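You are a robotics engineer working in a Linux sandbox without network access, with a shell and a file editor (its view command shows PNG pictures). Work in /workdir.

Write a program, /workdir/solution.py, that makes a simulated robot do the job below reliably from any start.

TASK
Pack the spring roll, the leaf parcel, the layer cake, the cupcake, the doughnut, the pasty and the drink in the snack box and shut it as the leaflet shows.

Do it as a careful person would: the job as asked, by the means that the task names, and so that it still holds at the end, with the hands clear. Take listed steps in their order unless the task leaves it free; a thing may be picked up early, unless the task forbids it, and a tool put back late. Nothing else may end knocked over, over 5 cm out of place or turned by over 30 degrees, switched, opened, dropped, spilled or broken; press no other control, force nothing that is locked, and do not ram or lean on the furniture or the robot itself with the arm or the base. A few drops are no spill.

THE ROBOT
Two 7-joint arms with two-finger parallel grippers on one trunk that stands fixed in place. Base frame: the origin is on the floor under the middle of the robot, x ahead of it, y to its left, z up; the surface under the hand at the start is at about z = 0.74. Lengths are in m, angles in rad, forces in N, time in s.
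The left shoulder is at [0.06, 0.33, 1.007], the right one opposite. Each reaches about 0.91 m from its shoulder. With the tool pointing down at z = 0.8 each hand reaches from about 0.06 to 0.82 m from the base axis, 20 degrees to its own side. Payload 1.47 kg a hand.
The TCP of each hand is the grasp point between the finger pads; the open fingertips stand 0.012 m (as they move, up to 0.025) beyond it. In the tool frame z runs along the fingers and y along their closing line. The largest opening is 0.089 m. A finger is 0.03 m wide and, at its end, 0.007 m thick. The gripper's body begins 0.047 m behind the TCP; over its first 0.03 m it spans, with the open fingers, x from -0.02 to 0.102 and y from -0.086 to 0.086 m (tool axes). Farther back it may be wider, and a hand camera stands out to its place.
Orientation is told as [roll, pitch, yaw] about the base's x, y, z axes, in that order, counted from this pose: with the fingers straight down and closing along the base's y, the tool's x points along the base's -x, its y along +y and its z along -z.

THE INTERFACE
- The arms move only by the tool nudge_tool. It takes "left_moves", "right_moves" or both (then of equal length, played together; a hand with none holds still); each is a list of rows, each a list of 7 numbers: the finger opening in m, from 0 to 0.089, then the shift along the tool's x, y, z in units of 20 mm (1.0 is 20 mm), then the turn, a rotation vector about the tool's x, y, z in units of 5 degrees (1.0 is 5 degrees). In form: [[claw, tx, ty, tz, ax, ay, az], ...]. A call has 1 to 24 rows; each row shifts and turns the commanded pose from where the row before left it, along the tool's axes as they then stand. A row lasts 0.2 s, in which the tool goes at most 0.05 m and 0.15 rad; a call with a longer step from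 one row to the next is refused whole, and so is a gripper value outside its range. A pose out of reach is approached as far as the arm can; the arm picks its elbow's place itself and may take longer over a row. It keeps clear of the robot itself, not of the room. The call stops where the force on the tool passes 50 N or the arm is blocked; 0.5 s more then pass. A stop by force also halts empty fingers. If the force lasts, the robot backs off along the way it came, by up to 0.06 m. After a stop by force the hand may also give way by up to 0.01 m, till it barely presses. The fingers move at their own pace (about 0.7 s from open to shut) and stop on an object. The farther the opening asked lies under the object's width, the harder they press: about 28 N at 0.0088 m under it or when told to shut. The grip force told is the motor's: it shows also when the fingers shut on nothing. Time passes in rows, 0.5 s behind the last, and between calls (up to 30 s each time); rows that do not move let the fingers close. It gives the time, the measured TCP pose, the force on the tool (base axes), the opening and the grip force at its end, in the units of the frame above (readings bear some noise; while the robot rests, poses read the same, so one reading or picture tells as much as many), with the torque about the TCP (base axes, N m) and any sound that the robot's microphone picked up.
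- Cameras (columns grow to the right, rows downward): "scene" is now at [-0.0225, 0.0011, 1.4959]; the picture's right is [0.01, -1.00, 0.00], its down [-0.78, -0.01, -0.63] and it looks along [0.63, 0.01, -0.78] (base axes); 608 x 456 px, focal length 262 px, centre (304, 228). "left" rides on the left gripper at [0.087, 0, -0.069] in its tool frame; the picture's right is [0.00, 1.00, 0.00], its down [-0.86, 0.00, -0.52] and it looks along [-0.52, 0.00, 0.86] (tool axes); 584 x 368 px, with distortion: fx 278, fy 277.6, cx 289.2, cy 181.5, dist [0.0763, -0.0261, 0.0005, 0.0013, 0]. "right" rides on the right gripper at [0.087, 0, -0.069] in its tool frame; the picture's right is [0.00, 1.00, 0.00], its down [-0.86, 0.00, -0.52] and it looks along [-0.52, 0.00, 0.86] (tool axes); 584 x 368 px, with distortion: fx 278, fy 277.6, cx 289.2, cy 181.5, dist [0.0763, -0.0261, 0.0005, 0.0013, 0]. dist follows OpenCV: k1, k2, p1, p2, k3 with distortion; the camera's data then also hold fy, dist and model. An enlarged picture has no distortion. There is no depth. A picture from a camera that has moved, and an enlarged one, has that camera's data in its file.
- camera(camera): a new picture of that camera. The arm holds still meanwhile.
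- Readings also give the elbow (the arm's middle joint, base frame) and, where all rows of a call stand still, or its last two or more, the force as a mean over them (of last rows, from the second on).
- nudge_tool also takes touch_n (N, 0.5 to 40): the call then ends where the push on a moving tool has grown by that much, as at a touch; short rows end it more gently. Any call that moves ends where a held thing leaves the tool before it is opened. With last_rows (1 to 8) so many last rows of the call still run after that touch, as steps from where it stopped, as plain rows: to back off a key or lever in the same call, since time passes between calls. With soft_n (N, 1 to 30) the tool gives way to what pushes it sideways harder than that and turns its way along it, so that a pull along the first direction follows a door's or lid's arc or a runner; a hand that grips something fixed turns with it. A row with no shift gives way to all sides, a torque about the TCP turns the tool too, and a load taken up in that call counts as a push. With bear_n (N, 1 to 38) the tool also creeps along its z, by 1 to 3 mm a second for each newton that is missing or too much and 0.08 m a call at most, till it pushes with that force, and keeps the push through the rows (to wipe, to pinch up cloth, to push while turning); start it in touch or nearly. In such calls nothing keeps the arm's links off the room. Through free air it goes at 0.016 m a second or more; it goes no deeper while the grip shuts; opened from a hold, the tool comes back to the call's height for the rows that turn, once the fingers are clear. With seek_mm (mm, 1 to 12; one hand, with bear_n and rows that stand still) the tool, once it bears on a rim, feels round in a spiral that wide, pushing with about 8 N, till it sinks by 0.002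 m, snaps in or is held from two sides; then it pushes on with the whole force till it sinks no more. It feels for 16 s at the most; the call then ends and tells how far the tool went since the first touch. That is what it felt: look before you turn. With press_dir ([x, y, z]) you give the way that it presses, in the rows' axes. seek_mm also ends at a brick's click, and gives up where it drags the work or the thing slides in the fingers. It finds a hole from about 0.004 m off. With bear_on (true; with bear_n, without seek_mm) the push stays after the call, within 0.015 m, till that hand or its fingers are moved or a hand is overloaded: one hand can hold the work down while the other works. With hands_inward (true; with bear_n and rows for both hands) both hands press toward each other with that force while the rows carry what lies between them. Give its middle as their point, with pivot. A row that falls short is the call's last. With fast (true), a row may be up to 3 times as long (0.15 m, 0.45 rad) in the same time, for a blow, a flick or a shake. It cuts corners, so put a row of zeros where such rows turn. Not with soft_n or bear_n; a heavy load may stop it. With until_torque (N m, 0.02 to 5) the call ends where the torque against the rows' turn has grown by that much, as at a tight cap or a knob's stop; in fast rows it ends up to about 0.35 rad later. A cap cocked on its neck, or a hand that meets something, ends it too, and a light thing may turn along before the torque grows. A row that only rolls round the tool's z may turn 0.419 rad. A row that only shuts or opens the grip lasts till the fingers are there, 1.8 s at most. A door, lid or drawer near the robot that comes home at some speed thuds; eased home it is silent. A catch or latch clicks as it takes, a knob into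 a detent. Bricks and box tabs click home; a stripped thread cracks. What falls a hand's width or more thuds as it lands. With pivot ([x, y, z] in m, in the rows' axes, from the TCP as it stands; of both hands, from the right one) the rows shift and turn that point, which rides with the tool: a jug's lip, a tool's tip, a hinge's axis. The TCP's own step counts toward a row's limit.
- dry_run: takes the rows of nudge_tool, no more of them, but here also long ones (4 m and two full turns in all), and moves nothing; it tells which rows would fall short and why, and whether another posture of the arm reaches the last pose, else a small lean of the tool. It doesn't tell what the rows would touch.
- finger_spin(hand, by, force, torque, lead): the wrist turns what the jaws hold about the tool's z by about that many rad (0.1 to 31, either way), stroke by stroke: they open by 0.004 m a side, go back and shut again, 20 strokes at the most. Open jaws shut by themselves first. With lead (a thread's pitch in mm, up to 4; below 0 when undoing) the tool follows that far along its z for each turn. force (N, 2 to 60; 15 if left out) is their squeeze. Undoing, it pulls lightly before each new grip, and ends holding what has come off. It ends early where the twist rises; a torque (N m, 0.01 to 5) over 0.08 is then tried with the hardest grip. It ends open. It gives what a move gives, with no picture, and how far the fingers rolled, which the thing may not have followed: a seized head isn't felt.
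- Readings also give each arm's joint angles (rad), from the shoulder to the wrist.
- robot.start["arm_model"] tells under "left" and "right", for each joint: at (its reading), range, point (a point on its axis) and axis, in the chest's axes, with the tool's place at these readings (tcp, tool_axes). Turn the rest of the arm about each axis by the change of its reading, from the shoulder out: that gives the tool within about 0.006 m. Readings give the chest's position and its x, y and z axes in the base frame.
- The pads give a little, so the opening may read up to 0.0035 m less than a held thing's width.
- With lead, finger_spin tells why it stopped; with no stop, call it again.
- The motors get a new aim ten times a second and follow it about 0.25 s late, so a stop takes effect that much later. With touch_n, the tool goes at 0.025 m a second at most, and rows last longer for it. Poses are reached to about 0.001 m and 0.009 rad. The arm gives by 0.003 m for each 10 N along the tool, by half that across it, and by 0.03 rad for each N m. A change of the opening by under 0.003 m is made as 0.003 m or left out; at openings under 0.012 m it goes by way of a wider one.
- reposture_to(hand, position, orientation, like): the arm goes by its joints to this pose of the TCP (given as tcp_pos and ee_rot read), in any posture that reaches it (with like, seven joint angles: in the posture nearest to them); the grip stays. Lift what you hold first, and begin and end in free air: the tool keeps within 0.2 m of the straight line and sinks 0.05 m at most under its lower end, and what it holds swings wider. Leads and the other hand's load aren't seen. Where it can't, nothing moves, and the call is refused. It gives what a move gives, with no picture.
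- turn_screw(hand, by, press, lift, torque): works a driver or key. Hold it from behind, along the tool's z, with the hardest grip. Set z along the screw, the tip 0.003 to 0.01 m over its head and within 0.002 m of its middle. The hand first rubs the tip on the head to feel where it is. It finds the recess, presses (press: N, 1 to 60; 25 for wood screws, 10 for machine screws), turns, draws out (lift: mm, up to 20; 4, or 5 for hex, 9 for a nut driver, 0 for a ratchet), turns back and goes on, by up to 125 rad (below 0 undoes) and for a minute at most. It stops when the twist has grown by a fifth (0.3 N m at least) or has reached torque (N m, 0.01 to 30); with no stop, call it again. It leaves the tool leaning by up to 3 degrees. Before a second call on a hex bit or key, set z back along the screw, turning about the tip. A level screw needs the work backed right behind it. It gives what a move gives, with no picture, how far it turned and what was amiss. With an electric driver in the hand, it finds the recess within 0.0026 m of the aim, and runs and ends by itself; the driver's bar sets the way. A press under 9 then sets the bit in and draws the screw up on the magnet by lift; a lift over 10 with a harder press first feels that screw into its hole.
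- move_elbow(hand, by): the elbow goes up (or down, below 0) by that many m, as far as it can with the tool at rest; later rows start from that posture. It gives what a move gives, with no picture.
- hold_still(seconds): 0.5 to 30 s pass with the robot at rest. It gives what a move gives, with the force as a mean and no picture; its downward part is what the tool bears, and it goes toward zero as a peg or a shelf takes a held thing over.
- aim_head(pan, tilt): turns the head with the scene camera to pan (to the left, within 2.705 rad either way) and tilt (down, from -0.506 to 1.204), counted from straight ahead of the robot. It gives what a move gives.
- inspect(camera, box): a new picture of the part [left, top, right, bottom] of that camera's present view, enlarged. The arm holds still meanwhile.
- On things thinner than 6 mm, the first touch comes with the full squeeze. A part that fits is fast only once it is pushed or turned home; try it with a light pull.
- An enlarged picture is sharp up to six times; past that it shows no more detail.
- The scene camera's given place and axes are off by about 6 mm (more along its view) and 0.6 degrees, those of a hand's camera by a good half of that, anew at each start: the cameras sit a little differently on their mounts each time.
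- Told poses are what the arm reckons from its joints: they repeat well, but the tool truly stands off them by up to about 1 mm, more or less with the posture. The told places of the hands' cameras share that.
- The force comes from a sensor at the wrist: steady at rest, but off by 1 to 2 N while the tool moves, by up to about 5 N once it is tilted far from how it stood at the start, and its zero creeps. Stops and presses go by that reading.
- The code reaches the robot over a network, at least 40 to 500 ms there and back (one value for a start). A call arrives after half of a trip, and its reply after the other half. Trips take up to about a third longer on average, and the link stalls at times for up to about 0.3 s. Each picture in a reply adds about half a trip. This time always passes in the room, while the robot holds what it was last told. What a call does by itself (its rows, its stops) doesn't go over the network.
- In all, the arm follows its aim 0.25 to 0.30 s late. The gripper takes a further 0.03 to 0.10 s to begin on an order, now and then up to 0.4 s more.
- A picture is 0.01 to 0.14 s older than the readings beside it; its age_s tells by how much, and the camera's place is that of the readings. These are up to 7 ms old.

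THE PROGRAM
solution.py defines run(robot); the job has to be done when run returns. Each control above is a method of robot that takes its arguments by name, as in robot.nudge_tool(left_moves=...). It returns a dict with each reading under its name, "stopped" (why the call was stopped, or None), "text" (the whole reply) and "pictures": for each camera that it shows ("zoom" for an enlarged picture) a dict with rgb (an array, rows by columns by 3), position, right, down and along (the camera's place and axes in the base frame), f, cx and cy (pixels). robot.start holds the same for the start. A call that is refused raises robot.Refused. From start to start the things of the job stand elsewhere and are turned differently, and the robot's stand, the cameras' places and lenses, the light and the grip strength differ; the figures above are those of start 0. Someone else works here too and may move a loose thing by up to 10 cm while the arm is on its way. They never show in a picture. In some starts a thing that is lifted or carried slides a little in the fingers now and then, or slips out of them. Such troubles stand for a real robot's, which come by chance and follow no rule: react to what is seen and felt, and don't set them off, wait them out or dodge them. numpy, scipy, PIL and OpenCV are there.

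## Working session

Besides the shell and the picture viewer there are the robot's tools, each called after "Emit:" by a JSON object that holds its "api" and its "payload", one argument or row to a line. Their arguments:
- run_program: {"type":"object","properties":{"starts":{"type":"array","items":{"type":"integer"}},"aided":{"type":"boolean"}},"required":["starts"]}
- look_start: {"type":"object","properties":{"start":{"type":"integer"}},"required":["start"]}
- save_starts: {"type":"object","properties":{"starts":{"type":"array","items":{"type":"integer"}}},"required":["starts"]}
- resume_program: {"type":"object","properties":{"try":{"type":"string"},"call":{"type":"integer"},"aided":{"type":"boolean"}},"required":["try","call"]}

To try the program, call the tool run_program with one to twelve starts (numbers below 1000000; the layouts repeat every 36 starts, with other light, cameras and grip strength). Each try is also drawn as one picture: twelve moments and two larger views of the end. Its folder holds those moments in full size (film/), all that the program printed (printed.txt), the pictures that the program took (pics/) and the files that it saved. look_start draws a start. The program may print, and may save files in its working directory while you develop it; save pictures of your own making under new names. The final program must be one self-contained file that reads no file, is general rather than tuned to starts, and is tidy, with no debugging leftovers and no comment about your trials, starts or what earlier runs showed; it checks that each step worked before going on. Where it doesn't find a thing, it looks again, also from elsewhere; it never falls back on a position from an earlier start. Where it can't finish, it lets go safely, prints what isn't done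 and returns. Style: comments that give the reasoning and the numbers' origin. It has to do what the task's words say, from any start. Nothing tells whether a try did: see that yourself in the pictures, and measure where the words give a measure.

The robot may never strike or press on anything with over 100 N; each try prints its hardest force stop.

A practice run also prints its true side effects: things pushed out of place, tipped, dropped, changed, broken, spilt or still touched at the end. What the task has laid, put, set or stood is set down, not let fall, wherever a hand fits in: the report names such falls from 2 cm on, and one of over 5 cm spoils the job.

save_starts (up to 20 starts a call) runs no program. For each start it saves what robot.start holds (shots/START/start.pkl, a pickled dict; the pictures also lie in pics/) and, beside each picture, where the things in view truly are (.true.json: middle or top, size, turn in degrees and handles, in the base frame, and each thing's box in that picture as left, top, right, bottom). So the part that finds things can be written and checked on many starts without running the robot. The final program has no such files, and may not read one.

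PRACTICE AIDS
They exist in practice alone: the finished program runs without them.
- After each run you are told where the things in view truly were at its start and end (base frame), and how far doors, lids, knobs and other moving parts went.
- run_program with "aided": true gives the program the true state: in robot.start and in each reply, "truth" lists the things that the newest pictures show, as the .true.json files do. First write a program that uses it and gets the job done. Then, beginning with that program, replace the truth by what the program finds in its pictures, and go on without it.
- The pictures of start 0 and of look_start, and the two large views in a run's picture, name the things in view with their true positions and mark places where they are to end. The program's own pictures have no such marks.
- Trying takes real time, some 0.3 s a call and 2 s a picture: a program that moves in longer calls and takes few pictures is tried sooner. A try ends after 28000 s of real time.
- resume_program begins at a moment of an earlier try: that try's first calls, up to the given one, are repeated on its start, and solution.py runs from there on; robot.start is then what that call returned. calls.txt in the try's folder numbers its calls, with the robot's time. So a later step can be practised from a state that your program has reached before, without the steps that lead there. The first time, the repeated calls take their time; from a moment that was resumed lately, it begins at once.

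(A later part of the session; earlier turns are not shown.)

View /workdir/pics/sheet0.png

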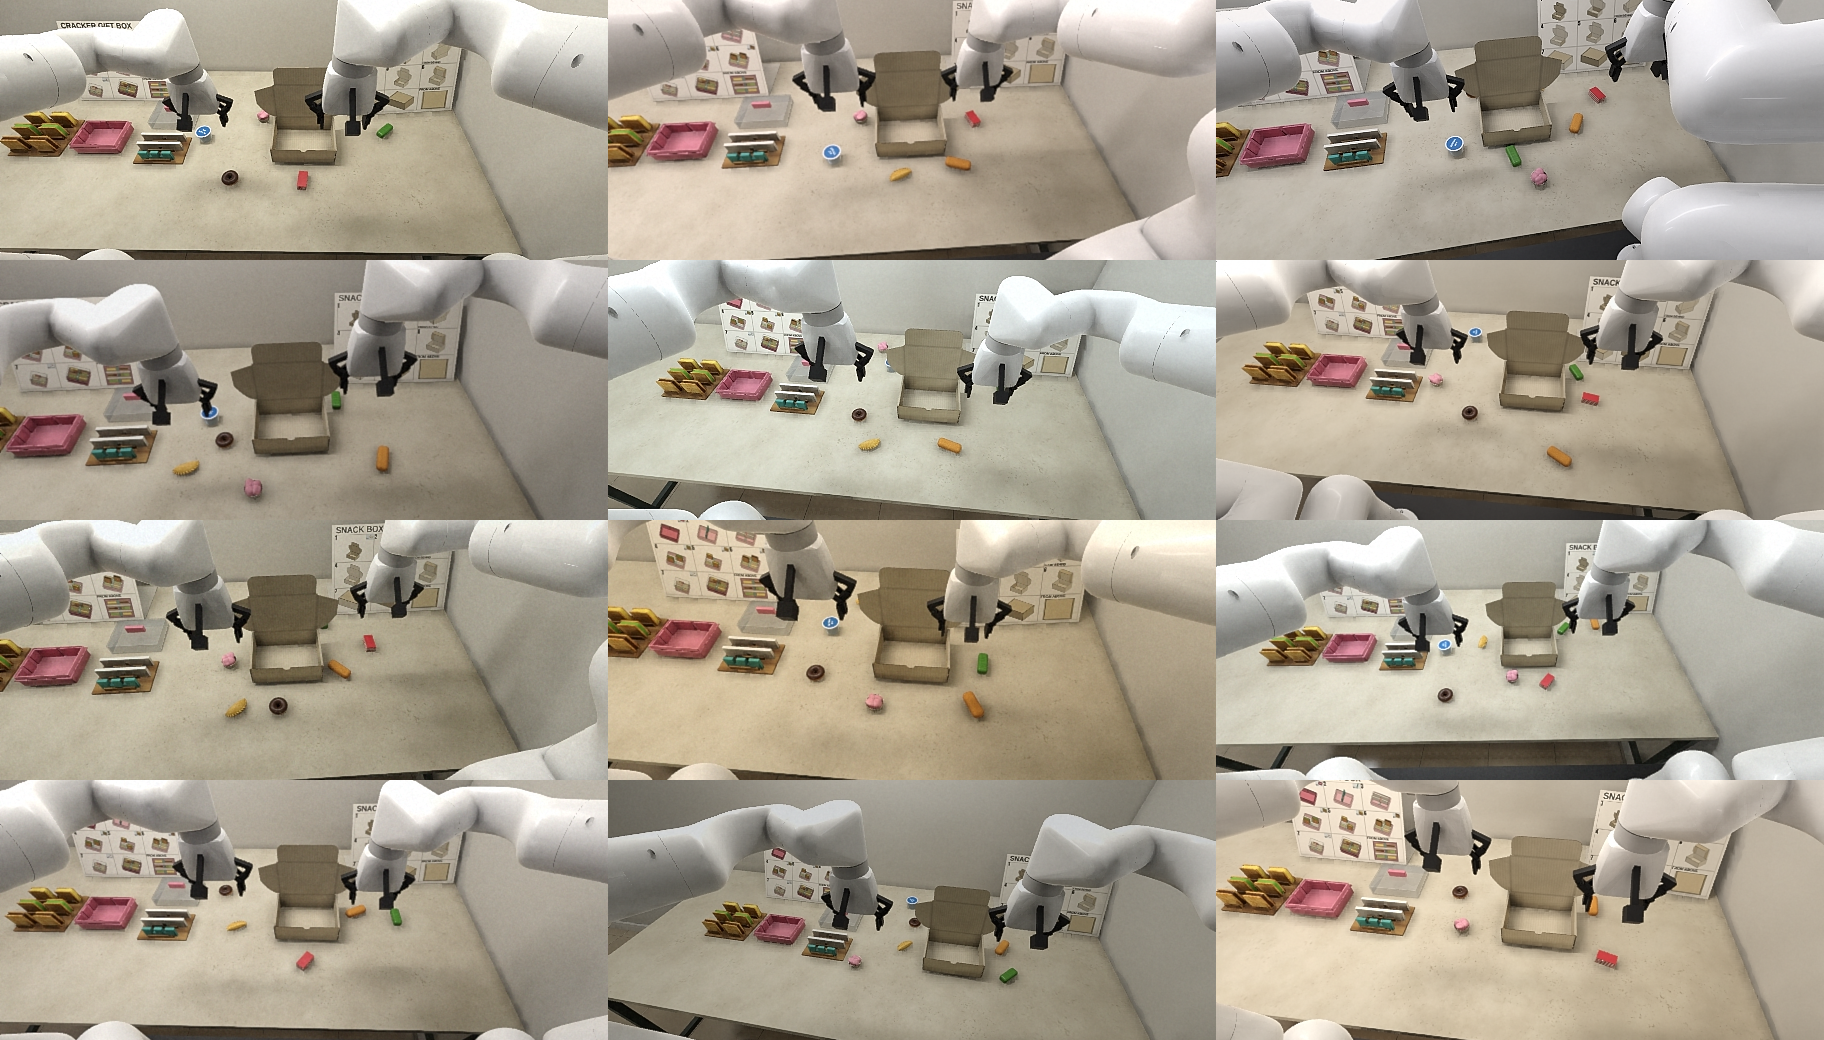

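```bash
cd /workdir; cat > tab2.py <<'E'
import json,pickle
import numpy as np
N=['spring roll','leaf parcel','layer cake','cupcake','doughnut','pasty','drink']
for s in range(36):
    th={}
    for c in ['scene','left','right']:
        for t in json.load(open(f'shots/{s}/pics/000_{c}.true.json'))['things']: th[t['name']]=t
    b=th['snack box']
    print(s,b['centre'][:2],b['yaw'],' '.join(f"{n[:4]}({th[n]['centre'][0]:.2f},{th[n]['centre'][1]:.2f},{th[n]['yaw']:.0f})" if n in th else n[:4]+'?' for n in N), th.get('divider rack',{}).get('centre',''))
E
python3 tab2.py
cat > solution.py <<'E'
import numpy as np
def run(robot):
    r=robot.reposture_to(hand='right',position=[0.30,-0.45,1.0],orientation=[0,0,0])
    print(r['text'])
    r=robot.reposture_to(hand='left',position=[0.30,0.45,1.0],orientation=[0,0,0])
    r=robot.aim_head(pan=-0.3,tilt=0.65)
    r=robot.camera(camera='scene')
    print(r['text'])
    p=r['pictures']['scene']
    def proj(X):
        d=np.array(X)-p['position']
        return p['cx']+p['f']*d@p['right']/(d@p['along']),p['cy']+p['f']*d@p['down']/(d@p['along'])
    u,v=proj([0.78,-0.43,0.88])
    r=robot.inspect(camera='scene',box=[int(u-70),int(v-60),int(u+70),int(v+60)])
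    print(r['text'])
    u,v=proj([0.58,0.01,0.84])
    r=robot.inspect(camera='scene',box=[int(u-70),int(v-60),int(u+70),int(v+60)])
    r=robot.reposture_to(hand='right',position=[0.55,-0.40,0.95],orientation=[0,-0.9,0])
    print(r['text'])
    r=robot.camera(camera='right')
    print(r['truth'])
E
```

```text
0 [0.555, 0.01] -90.0 spri? leaf(0.62,-0.29,133) laye(0.41,0.01,-6) cupc(0.68,0.17,106) doug(0.41,0.25,123) past(0.77,0.18,-172) drin(0.58,0.37,-113) 
1 [0.555, -0.04] -90.0 spri(0.43,-0.18,71) leaf? laye(0.61,-0.26,-161) cupc(0.64,0.12,105) doug? past(0.41,-0.00,-65) drin(0.48,0.20,30) 
2 [0.555, -0.09] -90.0 spri(0.52,-0.29,-30) leaf(0.43,-0.07,-166) laye(0.63,-0.40,-159) cupc(0.34,-0.13,-97) doug(0.72,0.03,-19) past(0.70,-0.19,-94) drin(0.48,0.10,152) 
3 [0.555, 0.01] -90.0 spri(0.44,-0.24,163) leaf(0.67,-0.14,176) laye(0.73,0.09,-35) cupc(0.36,0.11,-37) doug(0.53,0.21,-18) past(0.44,0.30,110) drin(0.61,0.26,166) 
4 [0.605, 0.01] -90.0 spri(0.43,-0.07,-108) leaf(0.73,-0.27,-3) laye? cupc(0.91,0.24,-101) doug(0.53,0.26,50) past(0.41,0.19,115) drin(0.79,0.18,14) 
5 [0.555, 0.01] -90.0 spri(0.31,-0.08,-122) leaf(0.65,-0.15,27) laye(0.53,-0.19,-103) cupc(0.56,0.36,19) doug(0.44,0.21,57) past? drin(0.81,0.26,5) 
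6 [0.555, 0.01] -90.0 spri(0.51,-0.15,-135) leaf(0.72,-0.12,3) laye(0.61,-0.27,2) cupc(0.56,0.19,-110) doug(0.39,0.04,-113) past(0.39,0.15,132) drin? 
7 [0.555, 0.06] -90.0 spri(0.41,-0.12,26) leaf(0.55,-0.15,174) laye? cupc(0.39,0.15,48) doug(0.48,0.34,77) past(0.80,0.25,93) drin(0.66,0.34,-170) 
8 [0.605, -0.04] -90.0 spri(0.76,-0.34,179) leaf(0.72,-0.20,141) laye(0.45,-0.10,-39) cupc(0.47,0.02,-128) doug(0.40,0.26,100) past(0.66,0.15,168) drin(0.61,0.30,10) 
9 [0.555, 0.01] -90.0 spri(0.60,-0.17,-64) leaf(0.58,-0.31,2) laye(0.39,0.01,143) cupc(0.72,-0.09,43) doug(0.70,0.33,45) past(0.53,0.26,-66) drin? 
10 [0.605, -0.04] -90.0 spri(0.68,-0.23,-31) leaf(0.55,-0.24,134) laye? cupc(0.51,0.32,37) doug(0.77,0.13,86) past(0.63,0.15,-42) drin(0.88,0.17,-145) 
11 [0.555, 0.01] -90.0 spri(0.65,-0.16,-1) leaf? laye(0.45,-0.19,73) cupc(0.52,0.25,90) doug(0.66,0.29,175) past? drin(0.70,0.11,-176) 
12 [0.555, -0.04] -90.0 spri(0.68,-0.13,-74) leaf(0.63,-0.26,156) laye(0.40,-0.07,-6) cupc(0.67,0.19,178) doug(0.49,0.17,-44) past(0.45,0.28,20) drin? 
13 [0.555, -0.04] -90.0 spri(0.37,-0.18,52) leaf(0.33,-0.30,-12) laye(0.57,-0.24,-27) cupc(0.60,0.13,-55) doug(0.71,0.12,-118) past(0.51,0.17,-20) drin(0.75,0.29,67) 
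14 [0.605, -0.04] -90.0 spri(0.56,-0.22,-157) leaf? laye(0.77,0.09,-167) cupc(0.42,-0.02,-90) doug(0.53,0.23,73) past(0.53,0.14,13) drin(0.71,0.18,-148) 
15 [0.605, 0.06] -90.0 spri(0.67,-0.12,126) leaf(0.52,-0.12,-34) laye(0.74,-0.16,-98) cupc? doug(0.53,0.33,-4) past(0.77,0.20,155) drin(0.82,0.31,-59) [0.575, 0.555, 0.75]
16 [0.555, -0.04] -90.0 spri? leaf(0.42,-0.21,-145) laye(0.63,-0.32,-144) cupc(0.71,0.08,96) doug(0.81,0.12,-142) past(0.55,0.20,-22) drin(0.38,0.25,-5) 
17 [0.605, 0.01] -90.0 spri? leaf(0.70,0.17,72) laye(0.67,-0.18,-63) cupc(0.45,0.13,-69) doug(0.90,0.26,-36) past(0.55,0.33,-155) drin(0.69,0.32,99) 
18 [0.555, -0.04] -90.0 spri(0.38,-0.31,142) leaf(0.46,-0.22,-89) laye(0.56,-0.21,78) cupc(0.63,0.23,-165) doug(0.79,0.08,145) past(0.73,0.30,129) drin? 
19 [0.555, 0.01] -90.0 spri(0.44,0.10,122) leaf(0.57,-0.29,-22) laye? cupc(0.51,0.22,179) doug? past(0.85,0.21,-54) drin(0.64,0.29,-9) 
20 [0.555, -0.04] -90.0 spri(0.33,-0.24,37) leaf(0.42,-0.04,-108) laye(0.57,-0.36,65) cupc? doug(0.55,0.16,3) past(0.51,0.30,-91) drin(0.67,0.23,-164) 
21 [0.605, 0.06] -90.0 spri(0.45,-0.12,139) leaf? laye(0.64,-0.30,-4) cupc(0.78,0.41,85) doug(0.84,0.18,-33) past(0.69,0.29,-79) drin(0.57,0.36,-75) 
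22 [0.555, -0.14] -90.0 spri? leaf(0.46,-0.37,-28) laye(0.59,-0.38,-174) cupc(0.48,0.18,-116) doug(0.74,0.14,175) past(0.47,0.02,-144) drin(0.61,0.05,-114) 
23 [0.605, -0.09] -90.0 spri(0.55,-0.26,-168) leaf? laye(0.45,-0.04,-36) cupc(0.62,0.26,25) doug(0.64,0.17,2) past(0.47,0.17,70) drin(0.81,0.10,123) 
24 [0.605, -0.14] -90.0 spri(0.56,-0.33,12) leaf(0.74,-0.06,169) laye(0.50,-0.47,177) cupc(0.45,-0.11,-7) doug(0.58,0.10,-103) past? drin(0.71,0.06,123) 
25 [0.555, -0.09] -90.0 spri(0.35,-0.21,108) leaf(0.65,-0.26,-11) laye(0.61,-0.42,-145) cupc(0.57,0.20,-163) doug? past? drin(0.75,0.20,91) 
26 [0.605, 0.01] -90.0 spri(0.55,-0.18,121) leaf(0.68,-0.19,14) laye(0.46,-0.14,57) cupc(0.54,0.26,-156) doug(0.74,0.14,-40) past(0.82,0.34,95) drin? 
27 [0.605, 0.01] -90.0 spri? leaf(0.75,-0.24,79) laye(0.37,-0.14,-91) cupc(0.73,0.30,123) doug(0.74,0.19,178) past(0.41,0.05,-148) drin(0.50,0.28,-103) 
28 [0.605, -0.14] -90.0 spri? leaf(0.70,-0.35,-98) laye(0.55,-0.33,147) cupc(0.61,0.20,88) doug(0.55,0.08,-170) past(0.77,-0.03,-150) drin(0.81,0.06,-126) [0.575, 0.355, 0.75]
29 [0.555, 0.01] -90.0 spri(0.54,-0.29,93) leaf(0.50,-0.13,-159) laye(0.62,-0.16,157) cupc(0.51,0.24,-55) doug(0.74,0.12,-6) past? drin(0.74,0.30,-63) 
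30 [0.605, 0.01] -90.0 spri(0.54,-0.19,-15) leaf(0.61,-0.28,-18) laye? cupc(0.65,0.37,68) doug(0.47,0.18,-113) past(0.70,0.18,-150) drin(0.64,0.27,-161) 
31 [0.555, -0.04] -90.0 spri(0.40,0.01,-59) leaf(0.70,-0.18,-138) laye(0.62,-0.20,32) cupc(0.54,0.13,121) doug? past(0.40,0.25,-2) drin(0.55,0.21,-96) 
32 [0.605, -0.09] -90.0 spri(0.45,-0.26,-128) leaf(0.65,-0.34,146) laye(0.77,-0.22,-164) cupc(0.70,0.14,-176) doug(0.73,0.04,64) past(0.39,0.04,52) drin(0.62,0.19,115) 
33 [0.555, -0.14] -90.0 spri(0.55,-0.41,68) leaf(0.66,-0.32,-122) laye? cupc(0.58,0.12,-72) doug? past(0.39,-0.02,176) drin(0.82,0.02,-5) 
34 [0.605, -0.14] -90.0 spri(0.45,-0.34,-26) leaf(0.68,-0.32,-143) laye? cupc(0.47,-0.19,119) doug(0.47,0.11,-54) past(0.57,0.10,45) drin(0.79,0.05,10) 
35 [0.555, 0.01] -90.0 spri(0.62,-0.17,-63) leaf(0.46,-0.30,-136) laye(0.69,-0.18,76) cupc? doug(0.42,0.06,-8) past(0.77,0.26,-27) drin(0.48,0.26,26) 
```

Emit:
{"api": "run_program", "payload": {
  "starts": [0],
  "aided": true
}}

```text
start 0: the program ran to its end; ended at 11 s after 8 calls; force stops 0; side effects: none; picture: runs/003_start0/film.png
truly, at the start (base frame, m): snack box inside top [0.559, 0.01, 0.742], turned -90.0 degrees; leaf parcel middle [0.616, -0.289, 0.752], turned 133.0 degrees; layer cake middle [0.405, 0.012, 0.752], turned -6.0 degrees; cupcake middle [0.68, 0.166, 0.759], turned 106.0 degrees; doughnut middle [0.412, 0.246, 0.751], turned 123.0 degrees; pasty middle [0.771, 0.176, 0.75], turned -172.0 degrees; drink middle [0.583, 0.369, 0.76], turned -113.0 degrees; snack box middle [0.555, 0.01, 0.741], turned -90.0 degrees; snack box left lid wing middle [0.629, 0.135, 0.886], turned to 0.0 degrees (shut 90.0, open 0.0); snack box left wall top middle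 [0.555, 0.114, 0.811], turned to 90.0 degrees (shut 90.0, open 0.0); snack box left front ear middle [0.515, 0.114, 0.774], turned to 89.6 degrees (shut 90.0, open 0.0); snack box tuck flap middle [0.629, 0.01, 0.988], turned to 0.0 degrees (shut 90.0, open 0.0); snack box left outer wall middle [0.555, 0.116, 0.776], turned to 89.6 degrees (shut 90.0, open 0.0); snack box left inner wall middle [0.555, 0.111, 0.776], turned to 90.0 degrees (shut 90.0, open 0.0); snack box right wall top middle [0.555, -0.094, 0.811], turned to 90.0 degrees (shut 90.0, open 0.0); snack box right lid wing middle [0.629, -0.115, 0.886], turned to 0.0 degrees (shut 90.0, open 0.0)
truly, at the end (base frame, m): spring roll middle [0.767, -0.047, 0.753], turned -1.0 degrees; snack box inside top [0.559, 0.01, 0.742], turned -90.0 degrees; leaf parcel middle [0.616, -0.289, 0.752], turned 133.0 degrees; layer cake middle [0.405, 0.012, 0.752], turned -6.0 degrees; cupcake middle [0.68, 0.166, 0.759], turned 106.0 degrees; doughnut middle [0.412, 0.246, 0.751], turned 123.0 degrees; pasty middle [0.771, 0.176, 0.75], turned -172.0 degrees; drink middle [0.583, 0.369, 0.76], turned -113.0 degrees; snack box middle [0.555, 0.01, 0.741], turned -90.0 degrees; snack box leaflet middle [0.813, -0.359, 0.873], turned -85.0 degrees; snack box right lid wing middle [0.629, -0.115, 0.886], turned to 0.0 degrees (shut 90.0, open 0.0); short teal divider middle [0.485, 0.505, 0.768], turned -90.0 degrees; long white divider middle [0.525, 0.505, 0.768], turned -90.0 degrees; snack box right wall top middle [0.555, -0.094, 0.811], turned to 90.0 degrees (shut 90.0, open 0.0); divider rack middle [0.525, 0.505, 0.75], turned -90.0 degrees; snack box right outer wall middle [0.555, -0.096, 0.776], turned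 to 89.6 degrees (shut 90.0, open 0.0)
truly, parts that move: snack box left lid wing turns from 90 (shut) to 0 (open) degrees: 0 at the start, 0 to 0 on the way, 0 at the end; snack box left wall top turns from 90 (shut) to 0 (open) degrees: 90 at the start, 90 to 90 on the way, 90 at the end; snack box left front ear turns from 90 (shut) to 0 (open) degrees: 89.6 at the start, 89.6 to 89.6 on the way, 89.6 at the end; snack box tuck flap turns from 90 (shut) to 0 (open) degrees: 0 at the start, 0 to 0 on the way, 0 at the end; snack box left outer wall turns from 90 (shut) to 0 (open) degrees: 89.6 at the start, 89.6 to 89.6 on the way, 89.6 at the end; snack box left inner wall turns from 90 (shut) to 0 (open) degrees: 90 at the start, 90 to 90 on the way, 90 at the end; snack box right wall top turns from 90 (shut) to 0 (open) degrees: 90 at the start, 90 to 90 on the way, 90 at the end; snack box right lid wing turns from 90 (shut) to 0 (open) degrees: 0 at the start, 0 to 0 on the way, 0 at the end

head pan, tilt: [-0.298, 0.649]
hardest press of base, trunk or arm so far: 41 N
stops so far: 1
[{'name': 'spring roll', 'centre': [0.767, -0.047, 0.753], 'size': [0.078, 0.032, 0.026], 'yaw': -1.0, 'tilt': 0, 'foot_top_z': [0.74, 0.766]}, {'name': 'snack box inside', 'top': [0.559, 0.01, 0.742], 'size': [0.172, 0.121], 'yaw': -90.0}, {'name': 'leaf parcel', 'centre': [0.616, -0.289, 0.752], 'size': [0.07, 0.03, 0.025], 'yaw': 133.0, 'tilt': 0, 'foot_top_z': [0.74, 0.765]}, {'name': 'layer cake', 'centre': [0.405, 0.012, 0.752], 'size': [0.056, 0.03, 0.024], 'yaw': -6.0, 'tilt': 0, 'foot_top_z': [0.74, 0.764]}, {'name': 'cupcake', 'centre': [0.68, 0.166, 0.759], 'size': [0.048, 0.048, 0.038], 'yaw': 106.0, 'tilt': 0, 'foot_top_z': [0.74, 0.778]}, {'name': 'doughnut',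 'centre': [0.412, 0.246, 0.751], 'size': [0.054, 0.054, 0.021], 'yaw': 123.0, 'tilt': 0, 'foot_top_z': [0.74, 0.761]}, {'name': 'pasty', 'centre': [0.771, 0.176, 0.75], 'size': [0.072, 0.032, 0.021], 'yaw': -172.0, 'tilt': 0, 'foot_top_z': [0.74, 0.761]}, {'name': 'drink', 'centre': [0.583, 0.369, 0.76], 'size': [0.055, 0.055, 0.04], 'yaw': -113.0, 'tilt': 0, 'foot_top_z': [0.74, 0.78]}, {'name': 'snack box', 'centre': [0.555, 0.01, 0.741], 'size': [0.211, 0.147, 0.002], 'yaw': -90.0, 'tilt': 0, 'foot_top_z': [0.74, 0.742]}, {'name': 'snack box leaflet', 'centre': [0.813, -0.359, 0.873], 'size': [0.42, 0.193, 0.265], 'yaw': -85.0, 'tilt': 0, 'foot_top_z': [0.74, 1.005]}, {'name': 'snack box right lid wing', 'centre': [0.629, -0.115, 0.886], 'handles': [[0.629, -0.142, 0.902]], 'moves': 'turns', 'axis': [0.0, 0.0, -1.0], 'pivot': [0.629, -0.088, 0.883], 'now': 0.0, 'shut_open': [90.0, 0.0]}, {'name': 'short teal divider', 'centre': [0.485, 0.505, 0.768], 'size': [0.108, 0.01, 0.04], 'yaw': -90.0, 'tilt': 0, 'foot_top_z': [0.748, 0.788]}, {'name': 'long white divider', 'centre': [0.525, 0.505, 0.768], 'size': [0.149, 0.01, 0.04], 'yaw': -90.0, 'tilt': 0, 'foot_top_z': [0.748, 0.788]}, {'name': 'snack box right wall top', 'centre': [0.555, -0.094, 0.811], 'moves': 'turns', 'axis': [-1.0, 0.0, 0.0], 'pivot': [0.555, -0.096, 0.811], 'now': 90.0, 'shut_open': [90.0, 0.0]}, {'name': 'divider rack', 'centre': [0.525, 0.505, 0.75], 'size': [0.17, 0.115, 0.02], 'yaw': -90.0, 'tilt': 0, 'foot_top_z': [0.74, 0.76]}, {'name': 'snack box right outer wall', 'centre': [0.555, -0.096, 0.776], 'moves': 'turns', 'axis': [-1.0, 0.0, 0.0], 'pivot': [0.555, -0.096, 0.741], 'now': 89.6, 'shut_open': [90.0, 0.0]}]
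```

```bash
cd /workdir; ls runs/003_start0 runs/003_start0/*/; cat runs/003_start0/calls.txt; cut -c1-300 runs/003_start0/printed.txt | head -90
```

```text
runs/003_start0:
calls.txt
film
film.png
pics
printed.txt
solution.py

runs/003_start0/film/:
00_0s.png
01_0s.png
02_5s.png
03_5s.png
04_5s.png
05_5s.png
06_6s.png
07_6s.png
08_6s.png
09_6s.png
10_11s.png
11_11s.png

runs/003_start0/pics/:
000_left.json
000_left.png
000_right.json
000_right.png
000_scene.json
000_scene.png
005_scene.json
005_scene.png
006_zoom.json
006_zoom.png
007_zoom.json
007_zoom.png
009_right.json
009_right.png
1 1.8 s reposture_to
2 3.9 s reposture_to
3 5.5 s aim_head
4 5.9 s camera
5 6.4 s inspect
6 6.9 s inspect
7 10.3 s reposture_to
8 10.7 s camera
t: 1.8
left_tcp_pos: [0.4552, 0.2667, 0.9773]
left_ee_rot: [-0.002, 0.0, 0.002]
left_force: [-0.1, 0.0, -0.1]
left_ft_torque: [0.01, -0.02, 0.01]
left_width: 0.0888
left_finger_force: 0.1
left_joint angles: [0.616, -0.262, -0.422, 2.258, -0.117, 1.126, -2.883]
left_elbow: [0.0478, 0.365, 1.3019]
right_tcp_pos: [0.3323, -0.4089, 1.0351]
right_ee_rot: [-0.026, -0.019, -0.035]
right_force: [0.0, 0.3, -0.1]
right_ft_torque: [-0.04, -0.01, 0.0]
right_width: 0.0888
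right_finger_force: 0.2
right_joint angles: [0.639, -0.916, -0.597, 2.421, -0.492, 1.534, -2.848]
right_elbow: [-0.0882, -0.4769, 1.2201]
the right forearm leant on something, up to 49 N
chest position: [0.0, 0.0006, 1.0069]
chest axes: [[1.0, -0.0001, -0.0002], [0.0001, 1.0, -0.0005], [0.0002, 0.0005, 1.0]]
head pan, tilt: [0.014, 0.894]
hardest press of base, trunk or arm so far: 41 N
stops so far: 1
stopped (right hand): the arm was blocked; the commanded pose is now the measured one
taken
3.80 times; it has an f, cx and cy of its own
t: 10.3
left_tcp_pos: [0.3, 0.4498, 0.9999]
left_ee_rot: [0.002, 0.0, -0.002]
left_force: [0.1, 0.2, 0.0]
left_ft_torque: [-0.04, 0.02, 0.0]
left_width: 0.0888
left_finger_force: 0.0
left_joint angles: [0.607, -1.084, -0.712, 2.517, -0.616, 1.583, -2.929]
left_elbow: [-0.1181, 0.4952, 1.1789]
right_tcp_pos: [0.5499, -0.4, 0.9501]
right_ee_rot: [-0.004, -0.899, 0.004]
right_force: [1.5, 0.4, -0.6]
right_ft_torque: [0.04, 0.01, -0.02]
right_width: 0.0888
right_finger_force: 0.0
right_joint angles: [-0.548, -0.072, 0.147, 2.658, -0.827, -0.438, -2.616]
right_elbow: [0.09, -0.34, 1.3032]
the right forearm leant on something, up to 14 N
chest position: [-0.0001, 0.0002, 1.0069]
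chest axes: [[1.0, 0.0, -0.0001], [0.0, 1.0, -0.0001], [0.0001, 0.0001, 1.0]]
head pan, tilt: [-0.298, 0.649]
hardest press of base, trunk or arm so far: 41 N
stops so far: 1
[{'name': 'spring roll', 'centre': [0.767, -0.047, 0.753], 'size': [0.078, 0.032, 0.026], 'yaw': -1.0, 'tilt': 0, 'foot_top_z': [0.74, 0.766]}, {'name': 'snack box inside', 'top': [0.559, 0.01, 0.742], 'size': [0.172, 0.121], 'yaw': -90.0}, {'name': 'leaf parcel', 'centre': [0.616, -0.289, 0.752], '
```

View /workdir/runs/003_start0/film.png

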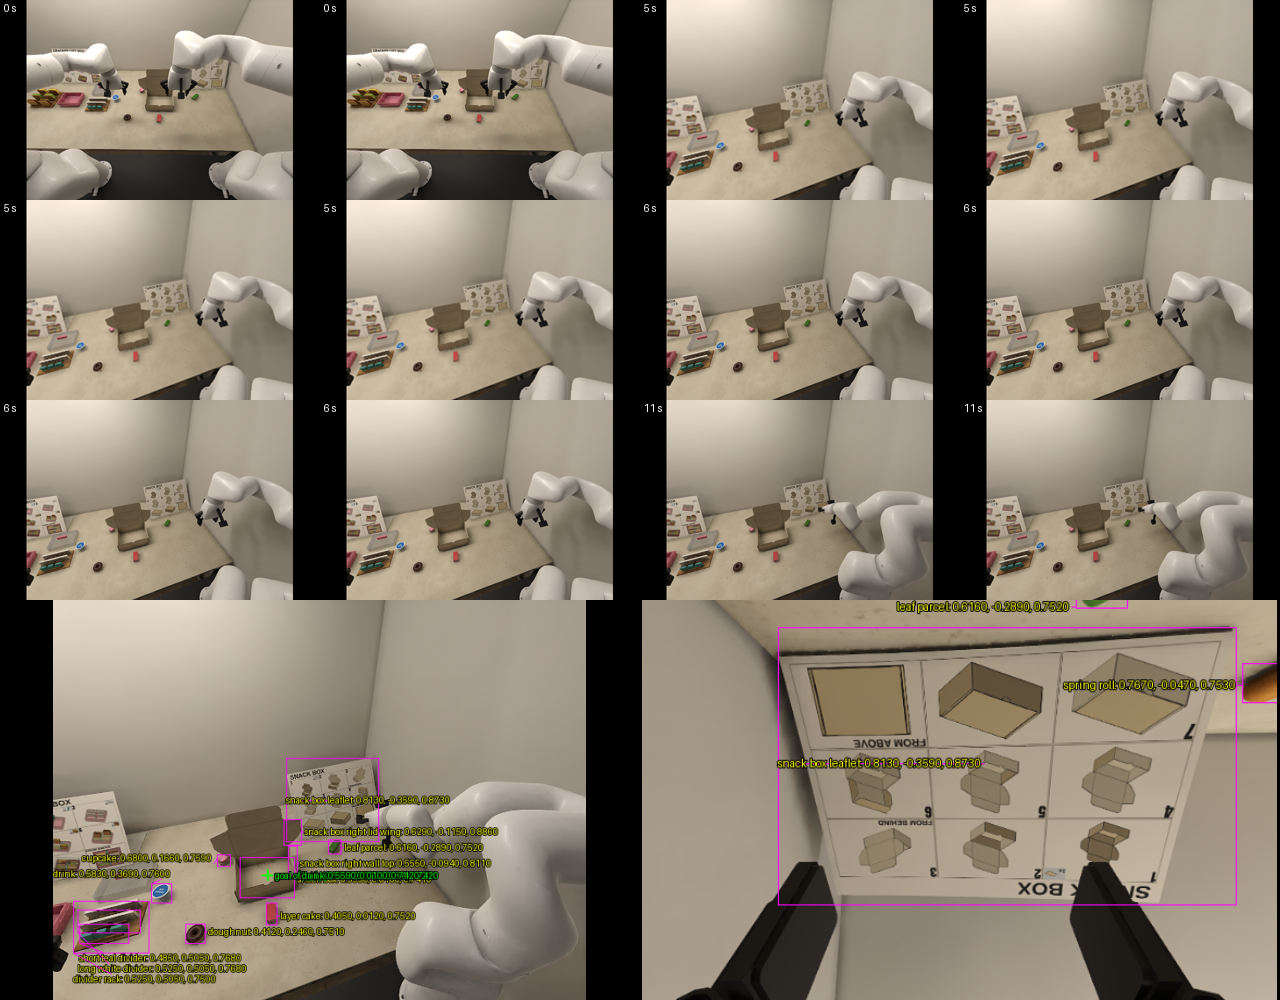

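View /workdir/runs/003_start0/pics/006_zoom.png

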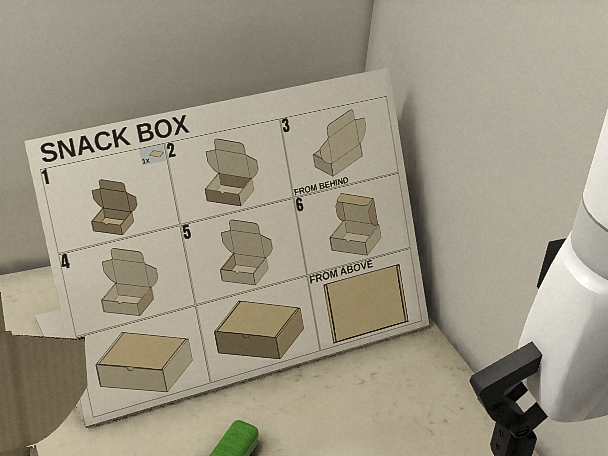

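View /workdir/runs/003_start0/pics/007_zoom.png

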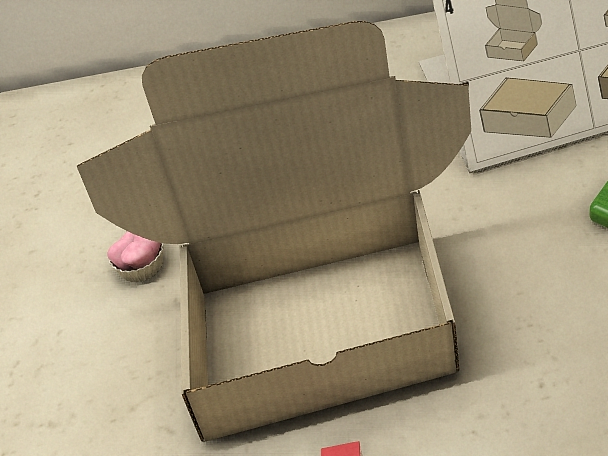

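```bash
cd /workdir; cat > solution.py <<'E'
import numpy as np
def run(robot):
    r=robot.reposture_to(hand='left',position=[0.35,0.35,1.0],orientation=[0,0,0])
    r=robot.reposture_to(hand='right',position=[0.55,-0.36,0.93],orientation=[0,-1.0,0])
    print(r['text'])
    r=robot.camera(camera='right')
    p=r['pictures']['right']
    r=robot.aim_head(pan=-0.3,tilt=0.65)
    def proj(p,X):
        d=np.array(X)-p['position']
        return p['cx']+p['f']*d@p['right']/(d@p['along']),p['cy']+p['f']*d@p['down']/(d@p['along'])
    for (u,v) in [(160,130),(290,130),(420,130),(180,220),(290,220),(400,220),(200,50),(400,50)]:
        robot.inspect(camera='right',box=[u-80,v-50,u+80,v+50])
    r=robot.reposture_to(hand='right',position=[0.40,-0.25,1.05],orientation=[0,0,0])
    r=robot.aim_head(pan=0,tilt=0.85)
    r=robot.camera(camera='scene')
    p=r['pictures']['scene']
    for X in [[0.58,0.01,0.84],[0.56,0.1,0.80],[0.56,-0.09,0.80],[0.63,0.1,0.92]]:
        u,v=proj(p,X)
        s=50 if X[1]==0.01 else 38
        robot.inspect(camera='scene',box=[int(u-s*4/3),int(v-s),int(u+s*4/3),int(v+s)])
    r=robot.reposture_to(hand='left',position=[0.45,0.01,0.93],orientation=[0,0,0])
    print(r['text'])
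    r=robot.camera(camera='left')
    r=robot.reposture_to(hand='left',position=[0.53,0.01,0.86],orientation=[0,0,1.57])
    print(r['text'])
    r=robot.camera(camera='left')
    r=robot.reposture_to(hand='left',position=[0.45,0.01,0.93],orientation=[0,-0.7,0])
    r=robot.camera(camera='left')
    print([t for t in r['truth'] if 'moves' in t])
E
```

```text
(no output)
```

Emit:
{"api": "run_program", "payload": {
  "starts": [0],
  "aided": true
}}

```text
start 0: the program ran to its end; ended at 30 s after 25 calls; force stops 0; side effects: none; picture: runs/004_start0/film.png
truly, at the start (base frame, m): snack box inside top [0.559, 0.01, 0.742], turned -90.0 degrees; leaf parcel middle [0.616, -0.289, 0.752], turned 133.0 degrees; layer cake middle [0.405, 0.012, 0.752], turned -6.0 degrees; cupcake middle [0.68, 0.166, 0.759], turned 106.0 degrees; doughnut middle [0.412, 0.246, 0.751], turned 123.0 degrees; pasty middle [0.771, 0.176, 0.75], turned -172.0 degrees; drink middle [0.583, 0.369, 0.76], turned -113.0 degrees; snack box middle [0.555, 0.01, 0.741], turned -90.0 degrees; snack box left lid wing middle [0.629, 0.135, 0.886], turned to 0.0 degrees (shut 90.0, open 0.0); snack box left wall top middle [0.555, 0.114, 0.811], turned to 90.0 degrees (shut 90.0, open 0.0); snack box left front ear middle [0.515, 0.114, 0.774], turned to 89.6 degrees (shut 90.0, open 0.0); snack box tuck flap middle [0.629, 0.01, 0.988], turned to 0.0 degrees (shut 90.0, open 0.0); snack box left outer wall middle [0.555, 0.116, 0.776], turned to 89.6 degrees (shut 90.0, open 0.0); snack box left inner wall middle [0.555, 0.111, 0.776], turned to 90.0 degrees (shut 90.0, open 0.0); snack box right wall top middle [0.555, -0.094, 0.811], turned to 90.0 degrees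 (shut 90.0, open 0.0); snack box right lid wing middle [0.629, -0.115, 0.886], turned to 0.0 degrees (shut 90.0, open 0.0)
truly, at the end (base frame, m): snack box inside top [0.559, 0.01, 0.742], turned -90.0 degrees; leaf parcel middle [0.616, -0.289, 0.752], turned 133.0 degrees; layer cake middle [0.405, 0.012, 0.752], turned -6.0 degrees; cupcake middle [0.68, 0.166, 0.759], turned 106.0 degrees; doughnut middle [0.412, 0.246, 0.751], turned 123.0 degrees; pasty middle [0.771, 0.176, 0.75], turned -172.0 degrees; snack box middle [0.555, 0.01, 0.741], turned -90.0 degrees; snack box front wall middle [0.481, 0.01, 0.776], turned to 90.0 degrees (shut 90.0, open 0.0); snack box lid middle [0.629, 0.01, 0.883], turned to 0.0 degrees (shut 90.0, open 0.0); snack box tuck flap middle [0.629, 0.01, 0.988], turned to 0.0 degrees (shut 90.0, open 0.0); snack box left wall top middle [0.555, 0.114, 0.811], turned to 90.0 degrees (shut 90.0, open 0.0); snack box right wall top middle [0.555, -0.094, 0.811], turned to 90.0 degrees (shut 90.0, open 0.0); snack box left front ear middle [0.515, 0.114, 0.774], turned to 89.6 degrees (shut 90.0, open 0.0); snack box right front ear middle [0.515, -0.094, 0.774], turned to 89.6 degrees (shut 90.0, open 0.0); snack box left inner wall middle [0.555, 0.111, 0.776], turned to 90.0 degrees (shut 90.0, open 0.0); snack box right inner wall middle [0.555, -0.091, 0.776], turned to 90.0 degrees (shut 90.0, open 0.0)
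truly, parts that move: snack box left lid wing turns from 90 (shut) to 0 (open) degrees: 0 at the start, 0 to 0 on the way, 0 at the end; snack box left wall top turns from 90 (shut) to 0 (open) degrees: 90 at the start, 90 to 90 on the way, 90 at the end; snack box left front ear turns from 90 (shut) to 0 (open) degrees: 89.6 at the start, 89.6 to 89.6 on the way, 89.6 at the end; snack box tuck flap turns from 90 (shut) to 0 (open) degrees: 0 at the start, 0 to 0 on the way, 0 at the end; snack box left outer wall turns from 90 (shut) to 0 (open) degrees: 89.6 at the start, 89.6 to 89.6 on the way, 89.6 at the end; snack box left inner wall turns from 90 (shut) to 0 (open) degrees: 90 at the start, 90 to 90 on the way, 90 at the end; snack box right wall top turns from 90 (shut) to 0 (open) degrees: 90 at the start, 90 to 90 on the way, 90 at the end; snack box right lid wing turns from 90 (shut) to 0 (open) degrees: 0 at the start, 0 to 0 on the way, 0 at the end
_rot: [0.001, 0.001, 0.001]
right_force: [-0.3, -0.1, 0.2]
right_ft_torque: [0.02, -0.06, 0.0]
right_width: 0.0888
right_finger_force: 0.1
right_joint angles: [-1.641, -1.452, 0.801, 2.098, 1.007, 2.143, 2.327]
right_elbow: [0.1181, -0.0469, 1.078]
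chest position: [-0.0002, 0.0002, 1.0069]
chest axes: [[1.0, 0.0, 0.0], [0.0, 1.0, 0.0], [0.0, 0.0, 1.0]]
head pan, tilt: [0.0, 0.852]
t: 26.7
left_tcp_pos: [0.5296, 0.0096, 0.8599]
left_ee_rot: [0.002, -0.002, 1.569]
left_force: [-0.2, -0.1, -0.3]
left_ft_torque: [0.02, -0.03, 0.0]
left_width: 0.0888
left_finger_force: 0.0
left_joint angles: [1.018, 0.489, -0.487, 1.766, 0.271, 0.956, -1.152]
left_elbow: [0.175, 0.1908, 1.2441]
right_tcp_pos: [0.3999, -0.2501, 1.0502]
right_ee_rot: [0.001, 0.001, 0.001]
right_force: [-0.4, 0.2, 0.3]
right_ft_torque: [-0.02, -0.06, 0.01]
right_width: 0.0888
right_finger_force: 0.1
right_joint angles: [-1.641, -1.452, 0.801, 2.098, 1.007, 2.142, 2.327]
right_elbow: [0.1181, -0.0469, 1.078]
chest position: [-0.0002, 0.0002, 1.0069]
chest axes: [[1.0, 0.0, 0.0], [0.0, 1.0, 0.0], [0.0, 0.0, 1.0]]
head pan, tilt: [0.0, 0.852]
[{'name': 'snack box front wall', 'centre': [0.481, 0.01, 0.776], 'moves': 'turns', 'axis': [0.0, 1.0, 0.0], 'pivot': [0.482, 0.01, 0.741], 'now': 90.0, 'shut_open': [90.0, 0.0]}, {'name': 'snack box lid', 'centre': [0.629, 0.01, 0.883], 'moves': 'turns', 'axis': [0.0, -1.0, 0.0], 'pivot': [0.629, 0.01, 0.811], 'now': 0.0, 'shut_open': [90.0, 0.0]}, {'name': 'snack box tuck flap', 'centre': [0.629, 0.01, 0.988], 'handles': [[0.629, 0.01, 1.012]], 'moves': 'turns', 'axis': [0.0, -1.0, 0.0], 'pivot': [0.629, 0.01, 0.956], 'now': 0.0, 'shut_open': [90.0, 0.0]}, {'name': 'snack box left wall top', 'centre': [0.555, 0.114, 0.811], 'moves': 'turns', 'axis': [1.0, 0.0, 0.0], 'pivot': [0.555, 0.116, 0.811], 'now': 90.0, 'shut_open': [90.0, 0.0]}, {'name': 'snack box right wall top', 'centre': [0.555, -0.094, 0.811], 'moves': 'turns', 'axis': [-1.0, 0.0, 0.0], 'pivot': [0.555, -0.096, 0.811], 'now': 90.0, 'shut_open': [90.0, 0.0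]}, {'name': 'snack box left front ear', 'centre': [0.515, 0.114, 0.774], 'handles': [[0.543, 0.114, 0.771]], 'moves': 'turns', 'axis': [0.0, 0.0, -1.0], 'pivot': [0.481, 0.113, 0.776], 'now': 89.6, 'shut_open': [90.0, 0.0]}, {'name': 'snack box right front ear', 'centre': [0.515, -0.094, 0.774], 'handles': [[0.543, -0.094, 0.771]], 'moves': 'turns', 'axis': [0.0, 0.0, 1.0], 'pivot': [0.481, -0.093, 0.776], 'now': 89.6, 'shut_open': [90.0, 0.0]}]
```

```bash
cd /workdir; ls runs/004_start0/pics/*.png; grep -n -E "leant|stopped|hardest" runs/004_start0/printed.txt; cat > mont.py <<'E'
import sys
from PIL import Image, ImageDraw
def mont(files,out,cols=3,rot=False,scale=1.0):
    ims=[Image.open(f).convert('RGB') for f in files]
    if rot: ims=[i.rotate(180) for i in ims]
    if scale!=1: ims=[i.resize((int(i.width*scale),int(i.height*scale)),Image.LANCZOS) for i in ims]
    w=max(i.width for i in ims);h=max(i.height for i in ims)
    W=Image.new('RGB',(w*cols,h*((len(ims)+cols-1)//cols)))
    for k,i in enumerate(ims):
        ImageDraw.Draw(i).text((3,3),'/'.join(files[k].split('/')[-3:]),fill=(255,255,0))
        W.paste(i,((k%cols)*w,(k//cols)*h))
    W.save(out)
if __name__=='__main__':
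    a=sys.argv[1:]
    out=a.pop(0);cols=int(a.pop(0));rot=False;sc=1
    while a[0].startswith('-'):
        o=a.pop(0)
        if o=='-r':rot=True
        if o.startswith('-s'):sc=float(o[2:])
    mont(a,out,cols,rot,sc)
E
z=($(ls runs/004_start0/pics/*zoom.png)); python3 mont.py pics/a.png 3 -r ${z[@]:0:8}; python3 mont.py pics/b.png 3 ${z[@]:8:4} $(ls runs/004_start0/pics/*left.png | tail -3)
```

```text
runs/004_start0/pics/000_left.png
runs/004_start0/pics/000_right.png
runs/004_start0/pics/000_scene.png
runs/004_start0/pics/004_right.png
runs/004_start0/pics/006_zoom.png
runs/004_start0/pics/007_zoom.png
runs/004_start0/pics/008_zoom.png
runs/004_start0/pics/009_zoom.png
runs/004_start0/pics/010_zoom.png
runs/004_start0/pics/011_zoom.png
runs/004_start0/pics/012_zoom.png
runs/004_start0/pics/014_zoom.png
runs/004_start0/pics/017_scene.png
runs/004_start0/pics/018_zoom.png
runs/004_start0/pics/019_zoom.png
runs/004_start0/pics/020_zoom.png
runs/004_start0/pics/021_zoom.png
runs/004_start0/pics/024_left.png
runs/004_start0/pics/026_left.png
runs/004_start0/pics/029_left.png
```

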